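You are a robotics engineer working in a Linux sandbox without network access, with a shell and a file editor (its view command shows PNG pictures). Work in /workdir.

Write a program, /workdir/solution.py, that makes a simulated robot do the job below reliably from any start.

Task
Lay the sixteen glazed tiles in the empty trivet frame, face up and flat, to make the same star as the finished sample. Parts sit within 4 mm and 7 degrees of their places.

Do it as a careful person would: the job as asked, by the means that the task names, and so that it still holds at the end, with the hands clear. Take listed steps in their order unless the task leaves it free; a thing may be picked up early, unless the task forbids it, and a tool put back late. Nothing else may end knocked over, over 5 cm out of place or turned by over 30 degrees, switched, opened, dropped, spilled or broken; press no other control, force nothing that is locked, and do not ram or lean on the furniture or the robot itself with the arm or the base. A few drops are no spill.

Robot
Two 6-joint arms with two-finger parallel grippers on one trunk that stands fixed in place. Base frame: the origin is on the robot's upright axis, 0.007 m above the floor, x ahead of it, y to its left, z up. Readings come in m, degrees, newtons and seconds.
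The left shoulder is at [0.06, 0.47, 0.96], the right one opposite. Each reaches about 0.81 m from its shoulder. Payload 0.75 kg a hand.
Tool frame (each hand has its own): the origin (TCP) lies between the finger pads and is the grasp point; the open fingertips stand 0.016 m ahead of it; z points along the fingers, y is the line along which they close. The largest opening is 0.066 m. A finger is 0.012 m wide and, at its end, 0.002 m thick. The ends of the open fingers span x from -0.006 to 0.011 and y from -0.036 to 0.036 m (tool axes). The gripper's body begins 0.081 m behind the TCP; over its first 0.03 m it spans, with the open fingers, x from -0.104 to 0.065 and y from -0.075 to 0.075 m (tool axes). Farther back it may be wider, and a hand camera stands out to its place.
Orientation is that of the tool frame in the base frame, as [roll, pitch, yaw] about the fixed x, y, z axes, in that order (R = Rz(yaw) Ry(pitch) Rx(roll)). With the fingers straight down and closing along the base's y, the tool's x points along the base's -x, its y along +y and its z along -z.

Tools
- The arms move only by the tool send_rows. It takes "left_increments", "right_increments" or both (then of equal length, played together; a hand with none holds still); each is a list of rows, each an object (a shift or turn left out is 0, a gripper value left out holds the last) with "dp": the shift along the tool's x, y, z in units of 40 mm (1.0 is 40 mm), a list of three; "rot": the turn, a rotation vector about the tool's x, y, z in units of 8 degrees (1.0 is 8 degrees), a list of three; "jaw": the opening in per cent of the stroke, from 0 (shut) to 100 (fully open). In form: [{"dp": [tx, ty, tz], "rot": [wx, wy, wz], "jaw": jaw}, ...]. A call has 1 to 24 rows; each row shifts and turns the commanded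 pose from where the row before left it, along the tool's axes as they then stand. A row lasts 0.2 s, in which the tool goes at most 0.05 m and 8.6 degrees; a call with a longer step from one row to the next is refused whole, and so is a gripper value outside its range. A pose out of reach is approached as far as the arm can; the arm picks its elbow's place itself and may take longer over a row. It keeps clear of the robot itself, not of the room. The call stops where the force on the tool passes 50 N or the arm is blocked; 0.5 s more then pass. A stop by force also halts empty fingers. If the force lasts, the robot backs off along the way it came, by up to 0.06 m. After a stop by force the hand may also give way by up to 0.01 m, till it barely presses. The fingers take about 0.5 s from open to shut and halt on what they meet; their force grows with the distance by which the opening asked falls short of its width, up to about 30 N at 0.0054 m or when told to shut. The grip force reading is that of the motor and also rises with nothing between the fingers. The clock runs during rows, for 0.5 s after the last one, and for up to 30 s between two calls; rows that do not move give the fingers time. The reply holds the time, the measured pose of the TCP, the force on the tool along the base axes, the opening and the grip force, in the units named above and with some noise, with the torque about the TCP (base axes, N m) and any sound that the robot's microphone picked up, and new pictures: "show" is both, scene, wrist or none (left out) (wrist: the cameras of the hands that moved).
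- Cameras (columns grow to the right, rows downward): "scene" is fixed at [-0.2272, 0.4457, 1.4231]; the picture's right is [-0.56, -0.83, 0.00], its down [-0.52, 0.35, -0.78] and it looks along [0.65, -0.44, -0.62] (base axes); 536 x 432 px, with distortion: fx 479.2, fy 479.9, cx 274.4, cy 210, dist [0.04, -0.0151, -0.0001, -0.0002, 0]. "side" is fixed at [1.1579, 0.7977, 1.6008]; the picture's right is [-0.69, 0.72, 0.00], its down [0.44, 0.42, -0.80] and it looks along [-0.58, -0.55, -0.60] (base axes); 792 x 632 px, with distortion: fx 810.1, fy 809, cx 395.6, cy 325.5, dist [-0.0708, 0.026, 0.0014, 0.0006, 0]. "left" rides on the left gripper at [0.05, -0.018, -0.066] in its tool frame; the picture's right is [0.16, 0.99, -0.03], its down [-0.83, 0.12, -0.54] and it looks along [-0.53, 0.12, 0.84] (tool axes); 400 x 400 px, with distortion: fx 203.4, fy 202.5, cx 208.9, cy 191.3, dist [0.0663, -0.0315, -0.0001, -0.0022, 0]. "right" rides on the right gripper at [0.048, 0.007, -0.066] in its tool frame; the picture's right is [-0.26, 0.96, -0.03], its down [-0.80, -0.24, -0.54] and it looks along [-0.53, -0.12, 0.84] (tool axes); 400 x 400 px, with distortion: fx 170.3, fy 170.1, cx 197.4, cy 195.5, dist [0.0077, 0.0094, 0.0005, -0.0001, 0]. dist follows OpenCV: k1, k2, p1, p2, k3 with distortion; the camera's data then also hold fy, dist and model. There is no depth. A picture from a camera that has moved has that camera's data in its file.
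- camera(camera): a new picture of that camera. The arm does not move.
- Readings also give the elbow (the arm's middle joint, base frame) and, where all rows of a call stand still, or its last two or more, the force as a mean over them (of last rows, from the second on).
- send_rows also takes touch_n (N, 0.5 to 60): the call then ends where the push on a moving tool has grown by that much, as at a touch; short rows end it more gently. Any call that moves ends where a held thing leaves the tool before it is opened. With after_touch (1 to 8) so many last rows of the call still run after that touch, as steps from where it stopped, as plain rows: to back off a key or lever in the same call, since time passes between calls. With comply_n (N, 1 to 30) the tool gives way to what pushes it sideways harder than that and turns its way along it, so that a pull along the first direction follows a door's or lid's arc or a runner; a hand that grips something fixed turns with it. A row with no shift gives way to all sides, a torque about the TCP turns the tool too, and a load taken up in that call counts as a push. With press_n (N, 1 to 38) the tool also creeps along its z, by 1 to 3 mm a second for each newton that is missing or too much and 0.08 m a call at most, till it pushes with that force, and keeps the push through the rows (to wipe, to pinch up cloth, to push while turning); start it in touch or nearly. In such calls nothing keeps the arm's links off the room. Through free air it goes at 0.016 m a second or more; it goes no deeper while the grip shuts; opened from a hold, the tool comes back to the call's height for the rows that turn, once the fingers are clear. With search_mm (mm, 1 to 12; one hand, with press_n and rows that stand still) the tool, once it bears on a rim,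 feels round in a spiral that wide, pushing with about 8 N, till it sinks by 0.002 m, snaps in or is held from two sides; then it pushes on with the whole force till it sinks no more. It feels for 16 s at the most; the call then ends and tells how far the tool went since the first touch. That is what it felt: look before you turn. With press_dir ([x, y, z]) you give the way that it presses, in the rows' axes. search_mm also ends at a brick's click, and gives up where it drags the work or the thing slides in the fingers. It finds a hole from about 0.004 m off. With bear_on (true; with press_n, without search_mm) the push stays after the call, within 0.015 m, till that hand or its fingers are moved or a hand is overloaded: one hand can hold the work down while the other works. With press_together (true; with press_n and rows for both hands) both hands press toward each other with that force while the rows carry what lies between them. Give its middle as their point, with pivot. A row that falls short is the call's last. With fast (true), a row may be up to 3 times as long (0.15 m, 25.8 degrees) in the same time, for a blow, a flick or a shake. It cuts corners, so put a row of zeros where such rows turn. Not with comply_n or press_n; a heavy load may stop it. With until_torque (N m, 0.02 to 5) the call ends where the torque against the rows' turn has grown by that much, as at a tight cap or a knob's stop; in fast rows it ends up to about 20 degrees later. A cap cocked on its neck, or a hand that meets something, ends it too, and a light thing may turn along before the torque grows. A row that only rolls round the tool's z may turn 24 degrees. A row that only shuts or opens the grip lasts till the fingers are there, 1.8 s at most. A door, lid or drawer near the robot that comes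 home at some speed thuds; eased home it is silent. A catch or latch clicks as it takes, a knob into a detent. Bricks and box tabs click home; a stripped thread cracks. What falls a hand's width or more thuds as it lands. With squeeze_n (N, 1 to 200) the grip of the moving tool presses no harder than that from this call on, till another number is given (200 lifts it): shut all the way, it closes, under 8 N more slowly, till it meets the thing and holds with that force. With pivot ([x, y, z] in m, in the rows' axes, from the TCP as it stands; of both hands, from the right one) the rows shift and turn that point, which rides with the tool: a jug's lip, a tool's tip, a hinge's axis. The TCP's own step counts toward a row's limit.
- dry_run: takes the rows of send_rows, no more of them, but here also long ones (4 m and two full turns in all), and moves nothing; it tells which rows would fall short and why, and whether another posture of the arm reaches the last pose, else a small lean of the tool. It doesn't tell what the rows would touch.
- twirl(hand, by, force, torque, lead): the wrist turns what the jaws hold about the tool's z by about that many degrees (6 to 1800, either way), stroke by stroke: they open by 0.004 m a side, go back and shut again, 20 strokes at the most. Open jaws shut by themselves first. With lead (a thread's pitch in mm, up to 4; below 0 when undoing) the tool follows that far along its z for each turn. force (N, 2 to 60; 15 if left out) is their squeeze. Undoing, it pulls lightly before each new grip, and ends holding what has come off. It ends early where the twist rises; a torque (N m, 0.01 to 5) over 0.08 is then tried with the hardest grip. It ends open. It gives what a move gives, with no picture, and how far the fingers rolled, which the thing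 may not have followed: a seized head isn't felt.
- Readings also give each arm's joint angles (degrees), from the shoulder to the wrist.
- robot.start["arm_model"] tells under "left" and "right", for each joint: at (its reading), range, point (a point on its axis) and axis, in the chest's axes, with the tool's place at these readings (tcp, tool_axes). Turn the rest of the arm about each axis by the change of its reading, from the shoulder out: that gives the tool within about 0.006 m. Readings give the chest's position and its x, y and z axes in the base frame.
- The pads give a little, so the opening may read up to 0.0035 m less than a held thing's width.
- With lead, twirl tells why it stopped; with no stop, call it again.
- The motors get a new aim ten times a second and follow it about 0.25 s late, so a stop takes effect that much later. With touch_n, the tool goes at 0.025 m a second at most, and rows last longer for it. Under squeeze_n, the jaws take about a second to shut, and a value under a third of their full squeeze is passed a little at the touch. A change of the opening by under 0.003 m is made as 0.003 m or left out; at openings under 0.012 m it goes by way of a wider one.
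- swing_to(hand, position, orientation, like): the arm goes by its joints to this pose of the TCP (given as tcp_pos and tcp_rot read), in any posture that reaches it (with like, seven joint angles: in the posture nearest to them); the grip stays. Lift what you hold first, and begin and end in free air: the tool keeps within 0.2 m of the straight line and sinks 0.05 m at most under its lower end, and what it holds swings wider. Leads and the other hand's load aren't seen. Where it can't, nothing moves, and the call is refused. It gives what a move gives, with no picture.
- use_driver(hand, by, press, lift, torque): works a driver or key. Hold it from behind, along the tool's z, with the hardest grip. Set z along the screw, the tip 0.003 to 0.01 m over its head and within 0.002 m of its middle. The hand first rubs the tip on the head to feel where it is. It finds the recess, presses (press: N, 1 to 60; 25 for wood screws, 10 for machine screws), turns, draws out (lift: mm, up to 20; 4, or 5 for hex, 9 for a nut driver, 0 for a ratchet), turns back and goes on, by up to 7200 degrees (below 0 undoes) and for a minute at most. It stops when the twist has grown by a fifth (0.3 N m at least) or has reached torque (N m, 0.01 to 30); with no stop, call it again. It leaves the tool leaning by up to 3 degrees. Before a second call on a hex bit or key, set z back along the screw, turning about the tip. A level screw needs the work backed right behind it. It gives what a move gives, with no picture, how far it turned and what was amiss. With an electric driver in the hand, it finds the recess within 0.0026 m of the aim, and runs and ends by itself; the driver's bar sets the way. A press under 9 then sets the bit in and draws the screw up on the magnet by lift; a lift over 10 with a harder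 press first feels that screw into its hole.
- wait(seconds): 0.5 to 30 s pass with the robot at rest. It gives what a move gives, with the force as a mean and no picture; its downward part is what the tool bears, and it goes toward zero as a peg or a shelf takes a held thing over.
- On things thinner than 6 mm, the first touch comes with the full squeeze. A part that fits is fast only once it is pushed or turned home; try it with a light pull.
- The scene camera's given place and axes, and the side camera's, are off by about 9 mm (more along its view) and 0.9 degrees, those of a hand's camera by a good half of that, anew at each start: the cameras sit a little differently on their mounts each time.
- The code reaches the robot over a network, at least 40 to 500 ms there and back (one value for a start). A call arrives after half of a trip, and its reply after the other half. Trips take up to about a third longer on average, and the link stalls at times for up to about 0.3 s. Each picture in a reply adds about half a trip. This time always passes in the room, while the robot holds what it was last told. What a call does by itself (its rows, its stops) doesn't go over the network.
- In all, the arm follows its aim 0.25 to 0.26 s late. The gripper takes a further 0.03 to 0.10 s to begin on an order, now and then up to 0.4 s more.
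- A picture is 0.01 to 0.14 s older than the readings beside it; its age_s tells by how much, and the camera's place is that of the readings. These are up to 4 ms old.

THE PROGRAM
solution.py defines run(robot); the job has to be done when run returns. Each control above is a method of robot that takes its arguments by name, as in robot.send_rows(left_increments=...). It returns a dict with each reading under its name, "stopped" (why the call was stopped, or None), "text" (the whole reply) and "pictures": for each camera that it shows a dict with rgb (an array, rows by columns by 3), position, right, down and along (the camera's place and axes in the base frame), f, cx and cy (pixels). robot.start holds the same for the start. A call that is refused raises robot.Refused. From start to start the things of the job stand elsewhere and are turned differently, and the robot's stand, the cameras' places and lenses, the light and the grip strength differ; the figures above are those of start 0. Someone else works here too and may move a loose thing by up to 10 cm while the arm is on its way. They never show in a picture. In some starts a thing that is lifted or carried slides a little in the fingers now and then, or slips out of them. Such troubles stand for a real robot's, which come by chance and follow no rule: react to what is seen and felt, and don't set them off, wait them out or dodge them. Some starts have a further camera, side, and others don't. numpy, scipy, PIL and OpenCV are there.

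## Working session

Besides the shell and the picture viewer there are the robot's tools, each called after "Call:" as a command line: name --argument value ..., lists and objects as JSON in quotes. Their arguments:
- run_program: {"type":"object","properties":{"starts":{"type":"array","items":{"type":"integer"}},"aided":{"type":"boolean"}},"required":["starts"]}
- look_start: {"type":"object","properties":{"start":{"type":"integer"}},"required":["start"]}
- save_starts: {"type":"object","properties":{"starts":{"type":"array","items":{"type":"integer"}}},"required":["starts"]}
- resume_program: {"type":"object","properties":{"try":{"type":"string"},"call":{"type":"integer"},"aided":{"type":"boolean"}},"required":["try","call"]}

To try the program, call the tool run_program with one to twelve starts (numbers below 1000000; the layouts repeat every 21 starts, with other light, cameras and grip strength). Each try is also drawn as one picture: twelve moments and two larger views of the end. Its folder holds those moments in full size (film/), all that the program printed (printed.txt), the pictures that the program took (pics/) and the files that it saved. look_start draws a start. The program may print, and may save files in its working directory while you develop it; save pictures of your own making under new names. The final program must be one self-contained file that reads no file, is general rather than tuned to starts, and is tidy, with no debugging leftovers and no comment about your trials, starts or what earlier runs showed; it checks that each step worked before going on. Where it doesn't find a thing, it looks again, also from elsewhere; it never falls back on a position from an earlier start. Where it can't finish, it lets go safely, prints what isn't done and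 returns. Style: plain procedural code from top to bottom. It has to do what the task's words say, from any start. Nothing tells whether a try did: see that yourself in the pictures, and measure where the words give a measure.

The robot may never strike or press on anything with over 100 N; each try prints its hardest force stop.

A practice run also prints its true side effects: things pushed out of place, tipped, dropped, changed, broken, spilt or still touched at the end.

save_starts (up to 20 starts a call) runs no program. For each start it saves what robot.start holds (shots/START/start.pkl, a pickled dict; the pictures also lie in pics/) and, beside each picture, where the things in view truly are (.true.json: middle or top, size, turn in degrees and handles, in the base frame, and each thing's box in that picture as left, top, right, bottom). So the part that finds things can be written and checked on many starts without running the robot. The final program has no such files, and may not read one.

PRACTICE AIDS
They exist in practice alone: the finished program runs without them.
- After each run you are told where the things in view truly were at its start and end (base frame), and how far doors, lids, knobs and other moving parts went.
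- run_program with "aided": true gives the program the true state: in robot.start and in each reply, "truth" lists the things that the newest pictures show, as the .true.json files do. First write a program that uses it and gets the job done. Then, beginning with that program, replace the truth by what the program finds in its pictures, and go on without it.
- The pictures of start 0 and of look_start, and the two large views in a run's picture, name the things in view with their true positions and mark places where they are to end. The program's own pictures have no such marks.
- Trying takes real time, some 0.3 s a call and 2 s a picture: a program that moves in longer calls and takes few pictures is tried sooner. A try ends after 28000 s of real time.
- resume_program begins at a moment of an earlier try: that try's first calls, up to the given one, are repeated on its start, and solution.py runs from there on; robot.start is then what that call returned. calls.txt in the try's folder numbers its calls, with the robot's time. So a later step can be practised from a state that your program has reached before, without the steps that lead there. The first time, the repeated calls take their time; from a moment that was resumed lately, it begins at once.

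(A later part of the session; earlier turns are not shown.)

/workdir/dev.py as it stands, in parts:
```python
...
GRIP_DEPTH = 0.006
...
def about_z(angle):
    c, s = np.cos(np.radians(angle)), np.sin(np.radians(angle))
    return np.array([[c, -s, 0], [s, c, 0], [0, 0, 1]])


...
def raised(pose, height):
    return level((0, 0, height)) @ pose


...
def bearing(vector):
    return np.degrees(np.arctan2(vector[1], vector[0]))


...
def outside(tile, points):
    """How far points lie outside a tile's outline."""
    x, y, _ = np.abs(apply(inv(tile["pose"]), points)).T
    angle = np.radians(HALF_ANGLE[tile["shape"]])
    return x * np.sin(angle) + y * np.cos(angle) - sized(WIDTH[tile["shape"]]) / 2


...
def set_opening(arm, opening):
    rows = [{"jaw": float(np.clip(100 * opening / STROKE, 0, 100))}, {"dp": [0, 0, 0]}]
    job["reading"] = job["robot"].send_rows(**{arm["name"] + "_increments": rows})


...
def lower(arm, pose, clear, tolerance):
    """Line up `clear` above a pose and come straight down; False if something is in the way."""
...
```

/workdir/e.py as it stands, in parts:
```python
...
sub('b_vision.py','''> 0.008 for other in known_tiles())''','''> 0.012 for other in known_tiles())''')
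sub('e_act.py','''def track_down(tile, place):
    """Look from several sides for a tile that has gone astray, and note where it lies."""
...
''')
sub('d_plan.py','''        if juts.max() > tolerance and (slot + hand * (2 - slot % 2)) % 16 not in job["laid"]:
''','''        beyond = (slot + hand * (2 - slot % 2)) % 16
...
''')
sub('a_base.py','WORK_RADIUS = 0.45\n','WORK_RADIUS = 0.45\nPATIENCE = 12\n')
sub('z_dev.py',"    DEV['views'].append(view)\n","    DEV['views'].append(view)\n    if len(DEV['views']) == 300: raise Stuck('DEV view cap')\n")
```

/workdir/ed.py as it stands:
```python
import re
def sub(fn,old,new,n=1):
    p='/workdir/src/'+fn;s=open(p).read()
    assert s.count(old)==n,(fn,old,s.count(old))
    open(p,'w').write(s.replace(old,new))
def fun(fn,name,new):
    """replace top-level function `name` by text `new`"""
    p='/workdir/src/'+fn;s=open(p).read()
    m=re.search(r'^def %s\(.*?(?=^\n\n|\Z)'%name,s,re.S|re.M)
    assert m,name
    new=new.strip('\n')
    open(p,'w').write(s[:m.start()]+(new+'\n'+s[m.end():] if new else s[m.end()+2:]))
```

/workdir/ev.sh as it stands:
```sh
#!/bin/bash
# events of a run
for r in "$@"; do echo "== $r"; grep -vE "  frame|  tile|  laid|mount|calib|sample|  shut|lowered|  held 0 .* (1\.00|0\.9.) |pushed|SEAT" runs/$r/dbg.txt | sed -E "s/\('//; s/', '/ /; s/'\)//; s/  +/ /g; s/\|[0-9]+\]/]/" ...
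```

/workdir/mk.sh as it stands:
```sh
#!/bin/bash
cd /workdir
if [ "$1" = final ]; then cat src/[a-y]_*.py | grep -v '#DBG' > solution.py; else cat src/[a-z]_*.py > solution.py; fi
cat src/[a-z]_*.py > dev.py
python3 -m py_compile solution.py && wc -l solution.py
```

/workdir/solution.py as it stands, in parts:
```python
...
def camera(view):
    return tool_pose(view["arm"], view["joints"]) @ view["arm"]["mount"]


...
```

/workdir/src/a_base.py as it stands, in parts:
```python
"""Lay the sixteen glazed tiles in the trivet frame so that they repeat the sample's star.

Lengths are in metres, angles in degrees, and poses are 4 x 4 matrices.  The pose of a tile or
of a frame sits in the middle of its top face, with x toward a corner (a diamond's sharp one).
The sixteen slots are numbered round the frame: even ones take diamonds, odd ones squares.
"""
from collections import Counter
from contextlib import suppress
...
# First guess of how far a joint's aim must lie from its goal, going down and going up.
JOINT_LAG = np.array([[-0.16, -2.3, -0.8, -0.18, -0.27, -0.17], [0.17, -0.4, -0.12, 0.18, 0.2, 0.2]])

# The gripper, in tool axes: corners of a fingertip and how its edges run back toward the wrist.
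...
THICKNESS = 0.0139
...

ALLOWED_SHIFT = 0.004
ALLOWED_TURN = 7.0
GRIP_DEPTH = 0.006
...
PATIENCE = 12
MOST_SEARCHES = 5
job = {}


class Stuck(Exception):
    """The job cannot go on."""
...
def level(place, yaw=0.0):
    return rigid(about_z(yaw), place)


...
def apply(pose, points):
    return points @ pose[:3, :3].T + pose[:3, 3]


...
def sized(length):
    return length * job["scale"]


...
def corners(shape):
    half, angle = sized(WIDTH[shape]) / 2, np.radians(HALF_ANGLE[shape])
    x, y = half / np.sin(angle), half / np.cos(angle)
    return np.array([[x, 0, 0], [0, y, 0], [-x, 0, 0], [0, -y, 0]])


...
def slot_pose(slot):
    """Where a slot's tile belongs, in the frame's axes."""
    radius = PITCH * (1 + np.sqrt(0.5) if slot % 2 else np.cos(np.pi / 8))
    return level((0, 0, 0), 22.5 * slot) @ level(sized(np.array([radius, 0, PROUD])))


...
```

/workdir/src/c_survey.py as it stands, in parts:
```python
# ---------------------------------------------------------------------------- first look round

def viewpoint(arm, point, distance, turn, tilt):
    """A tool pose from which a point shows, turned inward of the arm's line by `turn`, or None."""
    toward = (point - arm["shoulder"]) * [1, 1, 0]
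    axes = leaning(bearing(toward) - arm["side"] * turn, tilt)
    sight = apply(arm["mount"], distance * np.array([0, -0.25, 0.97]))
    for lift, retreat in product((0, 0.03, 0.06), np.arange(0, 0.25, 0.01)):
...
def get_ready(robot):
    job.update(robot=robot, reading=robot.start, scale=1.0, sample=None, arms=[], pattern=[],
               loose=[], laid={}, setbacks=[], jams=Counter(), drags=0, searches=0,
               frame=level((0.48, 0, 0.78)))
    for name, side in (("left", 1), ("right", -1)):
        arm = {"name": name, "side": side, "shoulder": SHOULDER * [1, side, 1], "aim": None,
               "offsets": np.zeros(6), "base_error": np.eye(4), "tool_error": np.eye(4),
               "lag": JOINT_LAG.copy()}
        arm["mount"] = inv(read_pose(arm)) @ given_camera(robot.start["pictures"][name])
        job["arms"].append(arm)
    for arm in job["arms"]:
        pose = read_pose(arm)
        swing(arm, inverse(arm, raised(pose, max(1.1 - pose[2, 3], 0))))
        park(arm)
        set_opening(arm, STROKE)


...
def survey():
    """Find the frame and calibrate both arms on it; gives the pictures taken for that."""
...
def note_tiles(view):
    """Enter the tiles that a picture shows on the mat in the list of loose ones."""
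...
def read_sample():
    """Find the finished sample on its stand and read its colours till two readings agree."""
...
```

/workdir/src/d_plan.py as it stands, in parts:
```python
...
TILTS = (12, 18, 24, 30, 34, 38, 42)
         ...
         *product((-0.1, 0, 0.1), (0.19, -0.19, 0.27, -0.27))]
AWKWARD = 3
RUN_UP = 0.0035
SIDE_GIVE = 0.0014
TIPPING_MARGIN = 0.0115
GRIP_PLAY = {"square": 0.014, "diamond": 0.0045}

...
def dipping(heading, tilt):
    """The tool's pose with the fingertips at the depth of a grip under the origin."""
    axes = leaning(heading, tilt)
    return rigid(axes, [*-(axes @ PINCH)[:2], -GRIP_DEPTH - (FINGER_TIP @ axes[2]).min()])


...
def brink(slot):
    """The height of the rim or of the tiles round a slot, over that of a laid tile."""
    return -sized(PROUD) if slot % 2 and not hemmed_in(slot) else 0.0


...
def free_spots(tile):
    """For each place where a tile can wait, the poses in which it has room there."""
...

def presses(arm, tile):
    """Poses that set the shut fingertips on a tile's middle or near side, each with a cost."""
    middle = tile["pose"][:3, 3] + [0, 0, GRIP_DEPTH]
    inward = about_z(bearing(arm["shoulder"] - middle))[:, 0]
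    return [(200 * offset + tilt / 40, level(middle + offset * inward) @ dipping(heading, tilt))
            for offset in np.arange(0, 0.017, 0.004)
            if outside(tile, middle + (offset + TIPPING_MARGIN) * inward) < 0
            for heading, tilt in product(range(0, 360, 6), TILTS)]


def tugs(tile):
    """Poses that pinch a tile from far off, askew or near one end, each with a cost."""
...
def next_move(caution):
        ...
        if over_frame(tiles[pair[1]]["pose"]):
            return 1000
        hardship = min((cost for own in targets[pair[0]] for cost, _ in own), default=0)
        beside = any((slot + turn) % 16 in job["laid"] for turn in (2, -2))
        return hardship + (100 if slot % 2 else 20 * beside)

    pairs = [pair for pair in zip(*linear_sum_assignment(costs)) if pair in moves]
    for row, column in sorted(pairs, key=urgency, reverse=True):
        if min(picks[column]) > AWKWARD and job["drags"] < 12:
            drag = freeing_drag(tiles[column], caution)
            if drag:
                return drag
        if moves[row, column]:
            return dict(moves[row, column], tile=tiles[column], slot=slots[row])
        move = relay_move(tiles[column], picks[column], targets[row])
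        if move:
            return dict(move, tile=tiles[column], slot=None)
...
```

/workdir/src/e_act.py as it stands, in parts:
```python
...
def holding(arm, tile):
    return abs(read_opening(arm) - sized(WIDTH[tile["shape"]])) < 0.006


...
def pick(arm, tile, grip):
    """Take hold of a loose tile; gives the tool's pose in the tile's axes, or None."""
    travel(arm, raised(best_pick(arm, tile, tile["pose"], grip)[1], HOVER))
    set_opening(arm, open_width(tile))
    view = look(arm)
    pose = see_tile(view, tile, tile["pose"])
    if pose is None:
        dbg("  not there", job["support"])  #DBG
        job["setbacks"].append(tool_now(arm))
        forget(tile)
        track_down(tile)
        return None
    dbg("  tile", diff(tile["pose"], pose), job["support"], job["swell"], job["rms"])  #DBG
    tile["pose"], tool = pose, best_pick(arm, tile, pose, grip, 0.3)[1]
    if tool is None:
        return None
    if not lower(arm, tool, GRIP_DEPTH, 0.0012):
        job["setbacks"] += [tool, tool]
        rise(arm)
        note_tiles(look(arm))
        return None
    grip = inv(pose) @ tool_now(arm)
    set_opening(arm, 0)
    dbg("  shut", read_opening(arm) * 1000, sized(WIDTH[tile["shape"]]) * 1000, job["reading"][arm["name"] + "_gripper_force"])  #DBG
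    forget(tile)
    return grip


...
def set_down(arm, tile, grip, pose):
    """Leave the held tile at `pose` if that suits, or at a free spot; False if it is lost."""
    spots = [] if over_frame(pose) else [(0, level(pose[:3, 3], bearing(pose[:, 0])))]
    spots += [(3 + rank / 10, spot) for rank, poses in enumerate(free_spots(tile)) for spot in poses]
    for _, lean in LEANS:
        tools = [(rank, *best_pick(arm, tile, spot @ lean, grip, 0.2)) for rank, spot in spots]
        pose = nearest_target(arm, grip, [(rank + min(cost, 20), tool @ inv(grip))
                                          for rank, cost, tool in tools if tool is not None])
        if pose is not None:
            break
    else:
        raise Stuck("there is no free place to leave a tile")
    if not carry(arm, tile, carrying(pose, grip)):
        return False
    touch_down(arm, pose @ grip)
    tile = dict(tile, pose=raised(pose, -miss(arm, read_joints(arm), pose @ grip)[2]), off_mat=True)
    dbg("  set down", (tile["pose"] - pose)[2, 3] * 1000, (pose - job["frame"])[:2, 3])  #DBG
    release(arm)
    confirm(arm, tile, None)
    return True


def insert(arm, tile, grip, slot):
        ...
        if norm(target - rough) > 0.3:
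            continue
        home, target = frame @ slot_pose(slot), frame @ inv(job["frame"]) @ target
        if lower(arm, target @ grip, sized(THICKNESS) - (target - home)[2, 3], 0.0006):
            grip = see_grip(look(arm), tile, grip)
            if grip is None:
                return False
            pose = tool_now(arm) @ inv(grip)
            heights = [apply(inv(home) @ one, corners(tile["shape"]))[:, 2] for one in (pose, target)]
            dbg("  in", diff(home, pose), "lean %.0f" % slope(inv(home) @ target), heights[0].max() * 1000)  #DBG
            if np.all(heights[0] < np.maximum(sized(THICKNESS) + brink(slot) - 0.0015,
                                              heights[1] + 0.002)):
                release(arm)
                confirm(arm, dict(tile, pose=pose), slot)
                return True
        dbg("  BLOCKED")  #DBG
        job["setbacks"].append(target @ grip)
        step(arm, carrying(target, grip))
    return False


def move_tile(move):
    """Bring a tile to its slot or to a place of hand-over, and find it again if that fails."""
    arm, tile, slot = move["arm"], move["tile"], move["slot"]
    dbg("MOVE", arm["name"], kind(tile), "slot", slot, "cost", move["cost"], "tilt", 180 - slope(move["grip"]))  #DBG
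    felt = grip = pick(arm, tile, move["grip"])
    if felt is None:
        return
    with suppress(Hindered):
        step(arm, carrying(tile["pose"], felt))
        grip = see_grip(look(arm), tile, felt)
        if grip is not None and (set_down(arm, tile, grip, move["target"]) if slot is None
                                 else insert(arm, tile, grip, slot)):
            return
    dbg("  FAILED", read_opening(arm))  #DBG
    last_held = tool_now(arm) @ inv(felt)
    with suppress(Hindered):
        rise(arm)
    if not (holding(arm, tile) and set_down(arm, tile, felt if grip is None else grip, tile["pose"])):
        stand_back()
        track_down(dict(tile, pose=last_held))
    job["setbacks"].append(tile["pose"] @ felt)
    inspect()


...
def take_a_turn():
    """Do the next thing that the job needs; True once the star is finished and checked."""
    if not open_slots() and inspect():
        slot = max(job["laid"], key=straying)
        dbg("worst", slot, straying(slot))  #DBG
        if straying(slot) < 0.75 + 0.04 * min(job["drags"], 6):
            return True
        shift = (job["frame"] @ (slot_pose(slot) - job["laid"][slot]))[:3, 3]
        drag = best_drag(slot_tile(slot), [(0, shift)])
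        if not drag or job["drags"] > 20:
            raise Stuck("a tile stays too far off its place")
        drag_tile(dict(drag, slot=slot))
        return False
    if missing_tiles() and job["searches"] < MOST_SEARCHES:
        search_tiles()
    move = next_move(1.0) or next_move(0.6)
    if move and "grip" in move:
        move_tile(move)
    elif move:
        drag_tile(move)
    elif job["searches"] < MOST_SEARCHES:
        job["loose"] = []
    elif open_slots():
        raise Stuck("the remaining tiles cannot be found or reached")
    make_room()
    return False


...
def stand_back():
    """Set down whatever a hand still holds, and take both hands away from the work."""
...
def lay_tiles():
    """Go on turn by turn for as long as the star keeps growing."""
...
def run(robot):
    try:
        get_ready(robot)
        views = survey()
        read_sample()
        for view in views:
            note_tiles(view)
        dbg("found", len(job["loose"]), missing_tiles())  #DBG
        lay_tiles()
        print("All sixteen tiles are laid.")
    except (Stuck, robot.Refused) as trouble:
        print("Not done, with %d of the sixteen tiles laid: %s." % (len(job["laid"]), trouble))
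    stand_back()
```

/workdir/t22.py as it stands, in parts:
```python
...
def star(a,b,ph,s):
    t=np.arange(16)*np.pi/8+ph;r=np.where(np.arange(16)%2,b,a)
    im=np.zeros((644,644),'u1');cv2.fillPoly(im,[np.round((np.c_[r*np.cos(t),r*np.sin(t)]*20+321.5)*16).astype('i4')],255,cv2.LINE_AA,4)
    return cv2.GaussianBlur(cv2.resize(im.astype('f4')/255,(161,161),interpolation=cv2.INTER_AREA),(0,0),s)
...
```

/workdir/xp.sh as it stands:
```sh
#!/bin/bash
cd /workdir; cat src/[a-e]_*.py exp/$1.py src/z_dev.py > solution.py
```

```bash
cd /workdir && python3 - <<'E'
from ed import *
import re
sub('a_base.py','''"""Lay the sixteen glazed tiles in the trivet frame so that they repeat the sample's star.

''','''"""Lay the sixteen glazed tiles in the trivet frame so that they repeat the sample's star.

The hand cameras find the frame, calibrate both arms on its marks, read the sample's colours
and find the loose tiles.  Then the tiles are laid one by one, each checked in a picture when it
is picked, lowered and let go, and the whole star is measured once more at the end.

''')
sub('a_base.py','''JOINT_LAG = np.array([[-0.16, -2.3, -0.8, -0.18, -0.27, -0.17], [0.17, -0.4, -0.12, 0.18, 0.2, 0.2]])''','''JOINT_LAG = np.array([[-0.16, -2.3, -0.8, -0.18, -0.27, -0.17],
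                      [0.17, -0.4, -0.12, 0.18, 0.2, 0.2]])''')
sub('a_base.py','''ALLOWED_SHIFT = 0.004
''','''# What the job allows, how the hands work, and how long the robot keeps trying.
ALLOWED_SHIFT = 0.004
''')
sub('a_base.py','''MOST_SEARCHES = 5
job = {}''','''MOST_SEARCHES = 5
MOST_DRAGS = 12

# The robot, its latest readings and all that it has found out; filled in by get_ready.
job = {}''')
sub('d_plan.py','job["drags"] < 12','job["drags"] < MOST_DRAGS')
sub('e_act.py','job["drags"] > 20','job["drags"] > 2 * MOST_DRAGS')
s=open('src/c_survey.py').read()
m=re.search(r'FRAME_VIEWS = .*?\n\n\n',s,re.S);blk=m.group(0);s=s.replace(blk,'')
s=s.replace('first look round\n\n','''first look round

# The search for the frame begins straight ahead, between the arms.
FIRST_LOOK = (0.48, 0.0, 0.78)
# Each view: how far ahead and aside of the frame it aims (for the sample, only aside), then
# the camera's distance and the hand's turn and tilt.
'''+blk).replace('frame=level((0.48, 0, 0.78))','frame=level(FIRST_LOOK)')
open('src/c_survey.py','w').write(s)
sub('d_plan.py','''AWKWARD = 3
RUN_UP = 0.0035
SIDE_GIVE = 0.0014
TIPPING_MARGIN = 0.0115
''','''# A tile whose grip would cost more than this is first drawn to a better place.
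AWKWARD = 3
# Pushing: the free way before the touch, and how far the fingers yield sideways.
RUN_UP = 0.0035
SIDE_GIVE = 0.0014
# Drawing: how far from its edge a tile is pressed, and how far off its middle it can be pinched.
TIPPING_MARGIN = 0.0115
''')
sub('e_act.py','''    spots += [(3 + rank / 10, spot) for rank, poses in enumerate(free_spots(tile)) for spot in poses]
''','''    for rank, poses in enumerate(free_spots(tile)):
        spots += [(3 + rank / 10, spot) for spot in poses]
''')
sub('e_act.py','''            heights = [apply(inv(home) @ one, corners(tile["shape"]))[:, 2] for one in (pose, target)]
''','''            heights, planned = (apply(inv(home) @ one, corners(tile["shape"]))[:, 2]
                                for one in (pose, target))
''')
sub('e_act.py','heights[0].max() * 1000','heights.max() * 1000')
sub('e_act.py','''            if np.all(heights[0] < np.maximum(sized(THICKNESS) + brink(slot) - 0.0015,
                                              heights[1] + 0.002)):
''','''            entered = sized(THICKNESS) + brink(slot) - 0.0015
            if np.all(heights < np.maximum(entered, planned + 0.002)):
''')
sub('e_act.py','''    if not (holding(arm, tile) and set_down(arm, tile, felt if grip is None else grip, tile["pose"])):
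''','''    grip = felt if grip is None else grip
    if not (holding(arm, tile) and set_down(arm, tile, grip, tile["pose"])):
''')
sub('e_act.py','except (Stuck, robot.Refused) as trouble:','except (Stuck, robot.Refused, ValueError, cv2.error) as trouble:')
s=open('src/e_act.py').read();open('src/e_act.py','w').write(s.rstrip('\n')+'\n')
E
./mk.sh final; awk 'length>100{print FNR": "length": "$0}' solution.py; ./mk.sh
cat > exp/f3.py <<'E'
def run(robot):
    robot.start["pictures"].update(robot.camera(camera="left")["pictures"])
    get_ready(robot);views=survey();read_sample()
    for s in (1,3,13,15): job['laid'][s]=slot_pose(s)
    for v in views: note_tiles(v)
    try: lay_tiles();print('done')
    except Stuck as e: print(e)
    stand_back()
E
./xp.sh f3
```

```text
1749 solution.py
1819 solution.py
```

Call:
resume_program --try "024_start53" --call 395 --aided true

```text
start 53: the program ran to its end; ended at 1844 s after 851 calls; force stops 0; side effects: none; picture: runs/034_start53/film.png
truly, at the start (base frame, m): empty trivet frame middle [0.545, 0.024, 0.763], turned -51.0 degrees; green square tile middle [0.669, 0.303, 0.761], turned -20.0 degrees; red square tile middle [0.508, 0.287, 0.761], turned 124.0 degrees; green square tile middle [0.413, 0.218, 0.761], turned -38.0 degrees; yellow square tile middle [0.613, 0.285, 0.761], turned -31.0 degrees; green square tile middle [0.674, -0.128, 0.761], turned -88.0 degrees; red square tile middle [0.503, -0.216, 0.761], turned 126.0 degrees; green square tile middle [0.435, -0.21, 0.761], turned 106.0 degrees; yellow square tile middle [0.602, -0.123, 0.761], turned 167.0 degrees; blue diamond tile middle [0.523, 0.217, 0.761], turned -39.0 degrees; white diamond tile middle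 [0.58, -0.253, 0.761], turned -82.0 degrees; blue diamond tile middle [0.668, 0.204, 0.761], turned -97.0 degrees; white diamond tile middle [0.529, -0.124, 0.761], turned 178.0 degrees; blue diamond tile middle [0.432, 0.314, 0.761], turned 74.0 degrees; white diamond tile middle [0.598, 0.218, 0.761], turned -145.0 degrees; blue diamond tile middle [0.661, -0.217, 0.761], turned 0.0 degrees
truly, at the end (base frame, m): empty trivet frame middle [0.545, 0.024, 0.763], turned -51.0 degrees; green square tile middle [0.578, 0.085, 0.768], turned -29.0 degrees; red square tile middle [0.611, 0.043, 0.768], turned 16.0 degrees; green square tile middle [0.485, 0.057, 0.768], turned 61.0 degrees; yellow square tile middle [0.526, 0.09, 0.768], turned -73.0 degrees; green square tile middle [0.513, -0.036, 0.768], turned -29.0 degrees; red square tile middle [0.479, 0.005, 0.768], turned 107.0 degrees; green square tile middle [0.606, -0.008, 0.768], turned 152.0 degrees; yellow square tile middle [0.564, -0.042, 0.768], turned -163.0 degrees; blue diamond tile middle [0.522, 0.053, 0.768], turned -51.0 degrees; white diamond tile middle [0.541, -0.013, 0.768], turned -96.0 degrees; blue diamond tile middle [0.573, 0.046, 0.768], turned -141.0 degrees; white diamond tile middle [0.508, 0.028, 0.768], turned 174.0 degrees; blue diamond tile middle [0.568, -0.005, 0.768], turned -51.0 degrees; white diamond tile middle [0.582, 0.02, 0.768], turned 174.0 degrees; blue diamond tile middle [0.516, 0.001, 0.768], turned 39.0 degrees
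done
real 1378 s, cpu 59 s, 104 views
```

```bash
cd /workdir && ./ev.sh 034_start53 | cut -c1-130 | grep -v " in " ; ./mk.sh final; sed -n 1,75p solution.py
```

```text
== 034_start53
[24] MOVE right square red slot 9 cost 0.42 tilt 24.00
[29] MOVE left square yellow slot 5 cost 0.41 tilt 18.00
[34] PUSH left square green 15 0.69 tilt 34.00 [ 0.96 -0.96 0. 0. 0. 0.3 ]
[35] MOVE left square green slot 7 cost 0.33 tilt 18.00
[40] DRAG left diamond blue 1.75 tilt 24.00 [-18.79 6.84 0. ] 
[42] TRACK diamond blue [0.65 0.21 0.77]
[45] stray 88 [ 1. 0.65 67.46 20.23 13.49] [ 1. 0.66 67.46 20.22 13.51]
[45] DRAG left diamond blue 1.83 tilt 30.00 [-18.79 6.84 0. ] 
[47] TRACK diamond blue [0.66 0.21 0.77]
[50] stray 90 [ 1. 1.35 67.01 20.4 13.34] [ 1. 1.39 67. 20.4 13.36]
[50] MOVE left diamond blue slot None cost 4.07 tilt 42.00
[52] set down -9.85 [-0.2 0. ]
[53] MOVE right diamond blue slot 2 cost 3.50 tilt 42.00
[58] MOVE left diamond white slot 0 cost 0.68 tilt 34.00
[63] MOVE left diamond blue slot 14 cost 0.65 tilt 34.00
[68] MOVE right diamond white slot 12 cost 0.51 tilt 30.00
[73] MOVE right diamond blue slot 10 cost 0.75 tilt 34.00
[78] DRAG right square green 12.83 tilt 47.99 [-30.64 -25.71 0. ] pinch
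[80] MOVE right square green slot 11 cost 1.11 tilt 38.00
[85] MOVE right diamond white slot 4 cost 1.21 tilt 42.00
[90] MOVE right diamond white slot 8 cost 0.78 tilt 30.00
[95] MOVE left diamond blue slot 6 cost 0.44 tilt 24.00
[103] worst 4 0.25
1749 solution.py
"""Lay the sixteen glazed tiles in the trivet frame so that they repeat the sample's star.

The hand cameras find the frame, calibrate both arms on its marks, read the sample's colours
and find the loose tiles.  Then the tiles are laid one by one, each checked in a picture when it
is picked, lowered and let go, and the whole star is measured once more at the end.

Lengths are in metres, angles in degrees, and poses are 4 x 4 matrices.  The pose of a tile or
of a frame sits in the middle of its top face, with x toward a corner (a diamond's sharp one).
The sixteen slots are numbered round the frame: even ones take diamonds, odd ones squares.
"""
from collections import Counter
from contextlib import suppress
from itertools import product

import cv2
import numpy as np
from numpy.linalg import inv, norm
from scipy.optimize import least_squares, linear_sum_assignment
from scipy.spatial.transform import Rotation

# The arms.  Joints: waist, shoulder, elbow, forearm roll, wrist pitch, wrist roll.
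SHOULDER = np.array([0.06, 0.47, 0.96])
UPPER_ARM = np.array([0.0595, 0.0, 0.3])
FOREARM = 0.3
HAND = 0.1998
JOINT_LOW = np.array([-120.0, -100.0, 22.0, -174.8, 8.0, -174.8])
JOINT_HIGH = np.array([120.0, 69.8, 175.0, 174.8, 125.0, 174.8])
SHOULDER_STOP = 69.2
JOINT_MARGIN = np.array([3.0, 1.3, 5.0, 5.0, 4.0, 1.3])
PARKED = np.array([24.0, -11.0, 104.0, 0.0, 87.0, 0.0])
# First guess of how far a joint's aim must lie from its goal, going down and going up.
JOINT_LAG = np.array([[-0.16, -2.3, -0.8, -0.18, -0.27, -0.17],
                      [0.17, -0.4, -0.12, 0.18, 0.2, 0.2]])

# The gripper, in tool axes: corners of a fingertip and how its edges run back toward the wrist.
STROKE = 0.066
FINGER_TIP = np.array([[0.0091, 0.002, 0.016], [0.0091, 0.0, 0.016],
                       [-0.0007, 0.0, 0.016], [-0.0007, 0.002, 0.016]])
FINGER_RUN = np.array([[0.2, 0.436, -1.0], [0.2, 0.098, -1.0],
                       [-0.358, 0.098, -1.0], [-0.358, 0.436, -1.0]])
PINCH = np.array([0.0035, 0.0, 0.016])
BODY = np.array([(x, side * y, z) for x, y in ((-0.1, 0.015), (-0.05, 0.075), (0.065, 0.075))
                 for side in (-1, 0, 1) for z in (-0.093, -0.2)])
PLATFORM_FRONT = 0.215
PLATFORM_TOP = 0.84

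# The trivet at nominal size; the cameras measure the scale that goes with these.
FRAME_RADIUS = 0.125
FRAME_HEIGHT = 0.0178
MARK_RADIUS = 0.0985
MARK_STAR = (0.0086, 0.0037)
PITCH = 0.0414
THICKNESS = 0.0139
PROUD = 0.0045
BEVEL = 0.0007
GLAZE_DEPTH = 0.002
FOOT_RADIUS = 0.026
WIDTH = {"square": 0.0405, "diamond": 0.0282}
HALF_ANGLE = {"square": 45.0, "diamond": 22.5}

# For each glaze: its hue, and the mix of red, green and blue in which it stands out despite glare.
HUE = {"red": 2, "yellow": 32, "green": 148, "blue": 237}
CONTRAST = {"red": (0.55, -0.5, 0.07), "yellow": (0.05, 0.4, -0.18), "green": (-0.8, 0.8, 0.0),
            "blue": (-0.25, -0.25, 0.5), "white": (0.0, 0.2, 0.2)}
MAT_TINT = 0.06 + 0.03j

# What the job allows, how the hands work, and how long the robot keeps trying.
ALLOWED_SHIFT = 0.004
ALLOWED_TURN = 7.0
GRIP_DEPTH = 0.006
HOVER = 0.04
WORK_RADIUS = 0.45
PATIENCE = 12
MOST_SEARCHES = 5
MOST_DRAGS = 12
```

```bash
cd /workdir && python3 - <<'E'
from ed import *
fun('d_plan.py','presses','''
def presses(arm, tile):
    """Poses that set the shut fingertips on a tile's middle or near side, each with a cost."""
    middle = tile["pose"][:3, 3] + [0, 0, GRIP_DEPTH]
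    inward = about_z(bearing(arm["shoulder"] - middle))[:, 0]
    return [(200 * offset + tilt / 40 + 4 * tile.get("times_pressed", 0),
             level(middle + offset * inward) @ dipping(heading, tilt))
            for offset in np.arange(-0.004, 0.017, 0.004)
            if outside(tile, middle + (offset + TIPPING_MARGIN) * inward) < 0
            for heading, tilt in product(range(0, 360, 6), TILTS)]
''')
sub('e_act.py','''        else:
            set_opening(arm, 0)
            lower(arm, raised(start, 0.002), 0, 0.002)
''','''        else:
            tile["times_pressed"] = tile.get("times_pressed", 0) + 1
            set_opening(arm, 0)
            lower(arm, raised(start, 0.002), 0, 0.002)
''')
E
./mk.sh; (OMP_NUM_THREADS=1 timeout 570 python3 mock.py 32:46 > o1.txt 2>&1 & OMP_NUM_THREADS=1 timeout 570 python3 mock.py 46:60 > o2.txt 2>&1; wait); cat o1.txt o2.txt | grep -v " ok "; cat o1.txt o2.txt | grep -c " ok "
```

```text
1821 solution.py
35 14 STUCK the remaining tiles cannot be found or reached [array([0.75, 0.18])] 591 MOVE=15 PUSH=9 DRAG=1 SOMEONE=1 62s
51 9 STUCK the remaining tiles cannot be found or reached [array([0.76, 0.2 ])] 517 MOVE=16 PUSH=5 DRAG=1 SOMEONE=1 66s
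55 13 STUCK the remaining tiles cannot be found or reached [array([0.73, 0.11])] 496 MOVE=16 PUSH=3 DRAG=1 SOMEONE=2 45s
25
```

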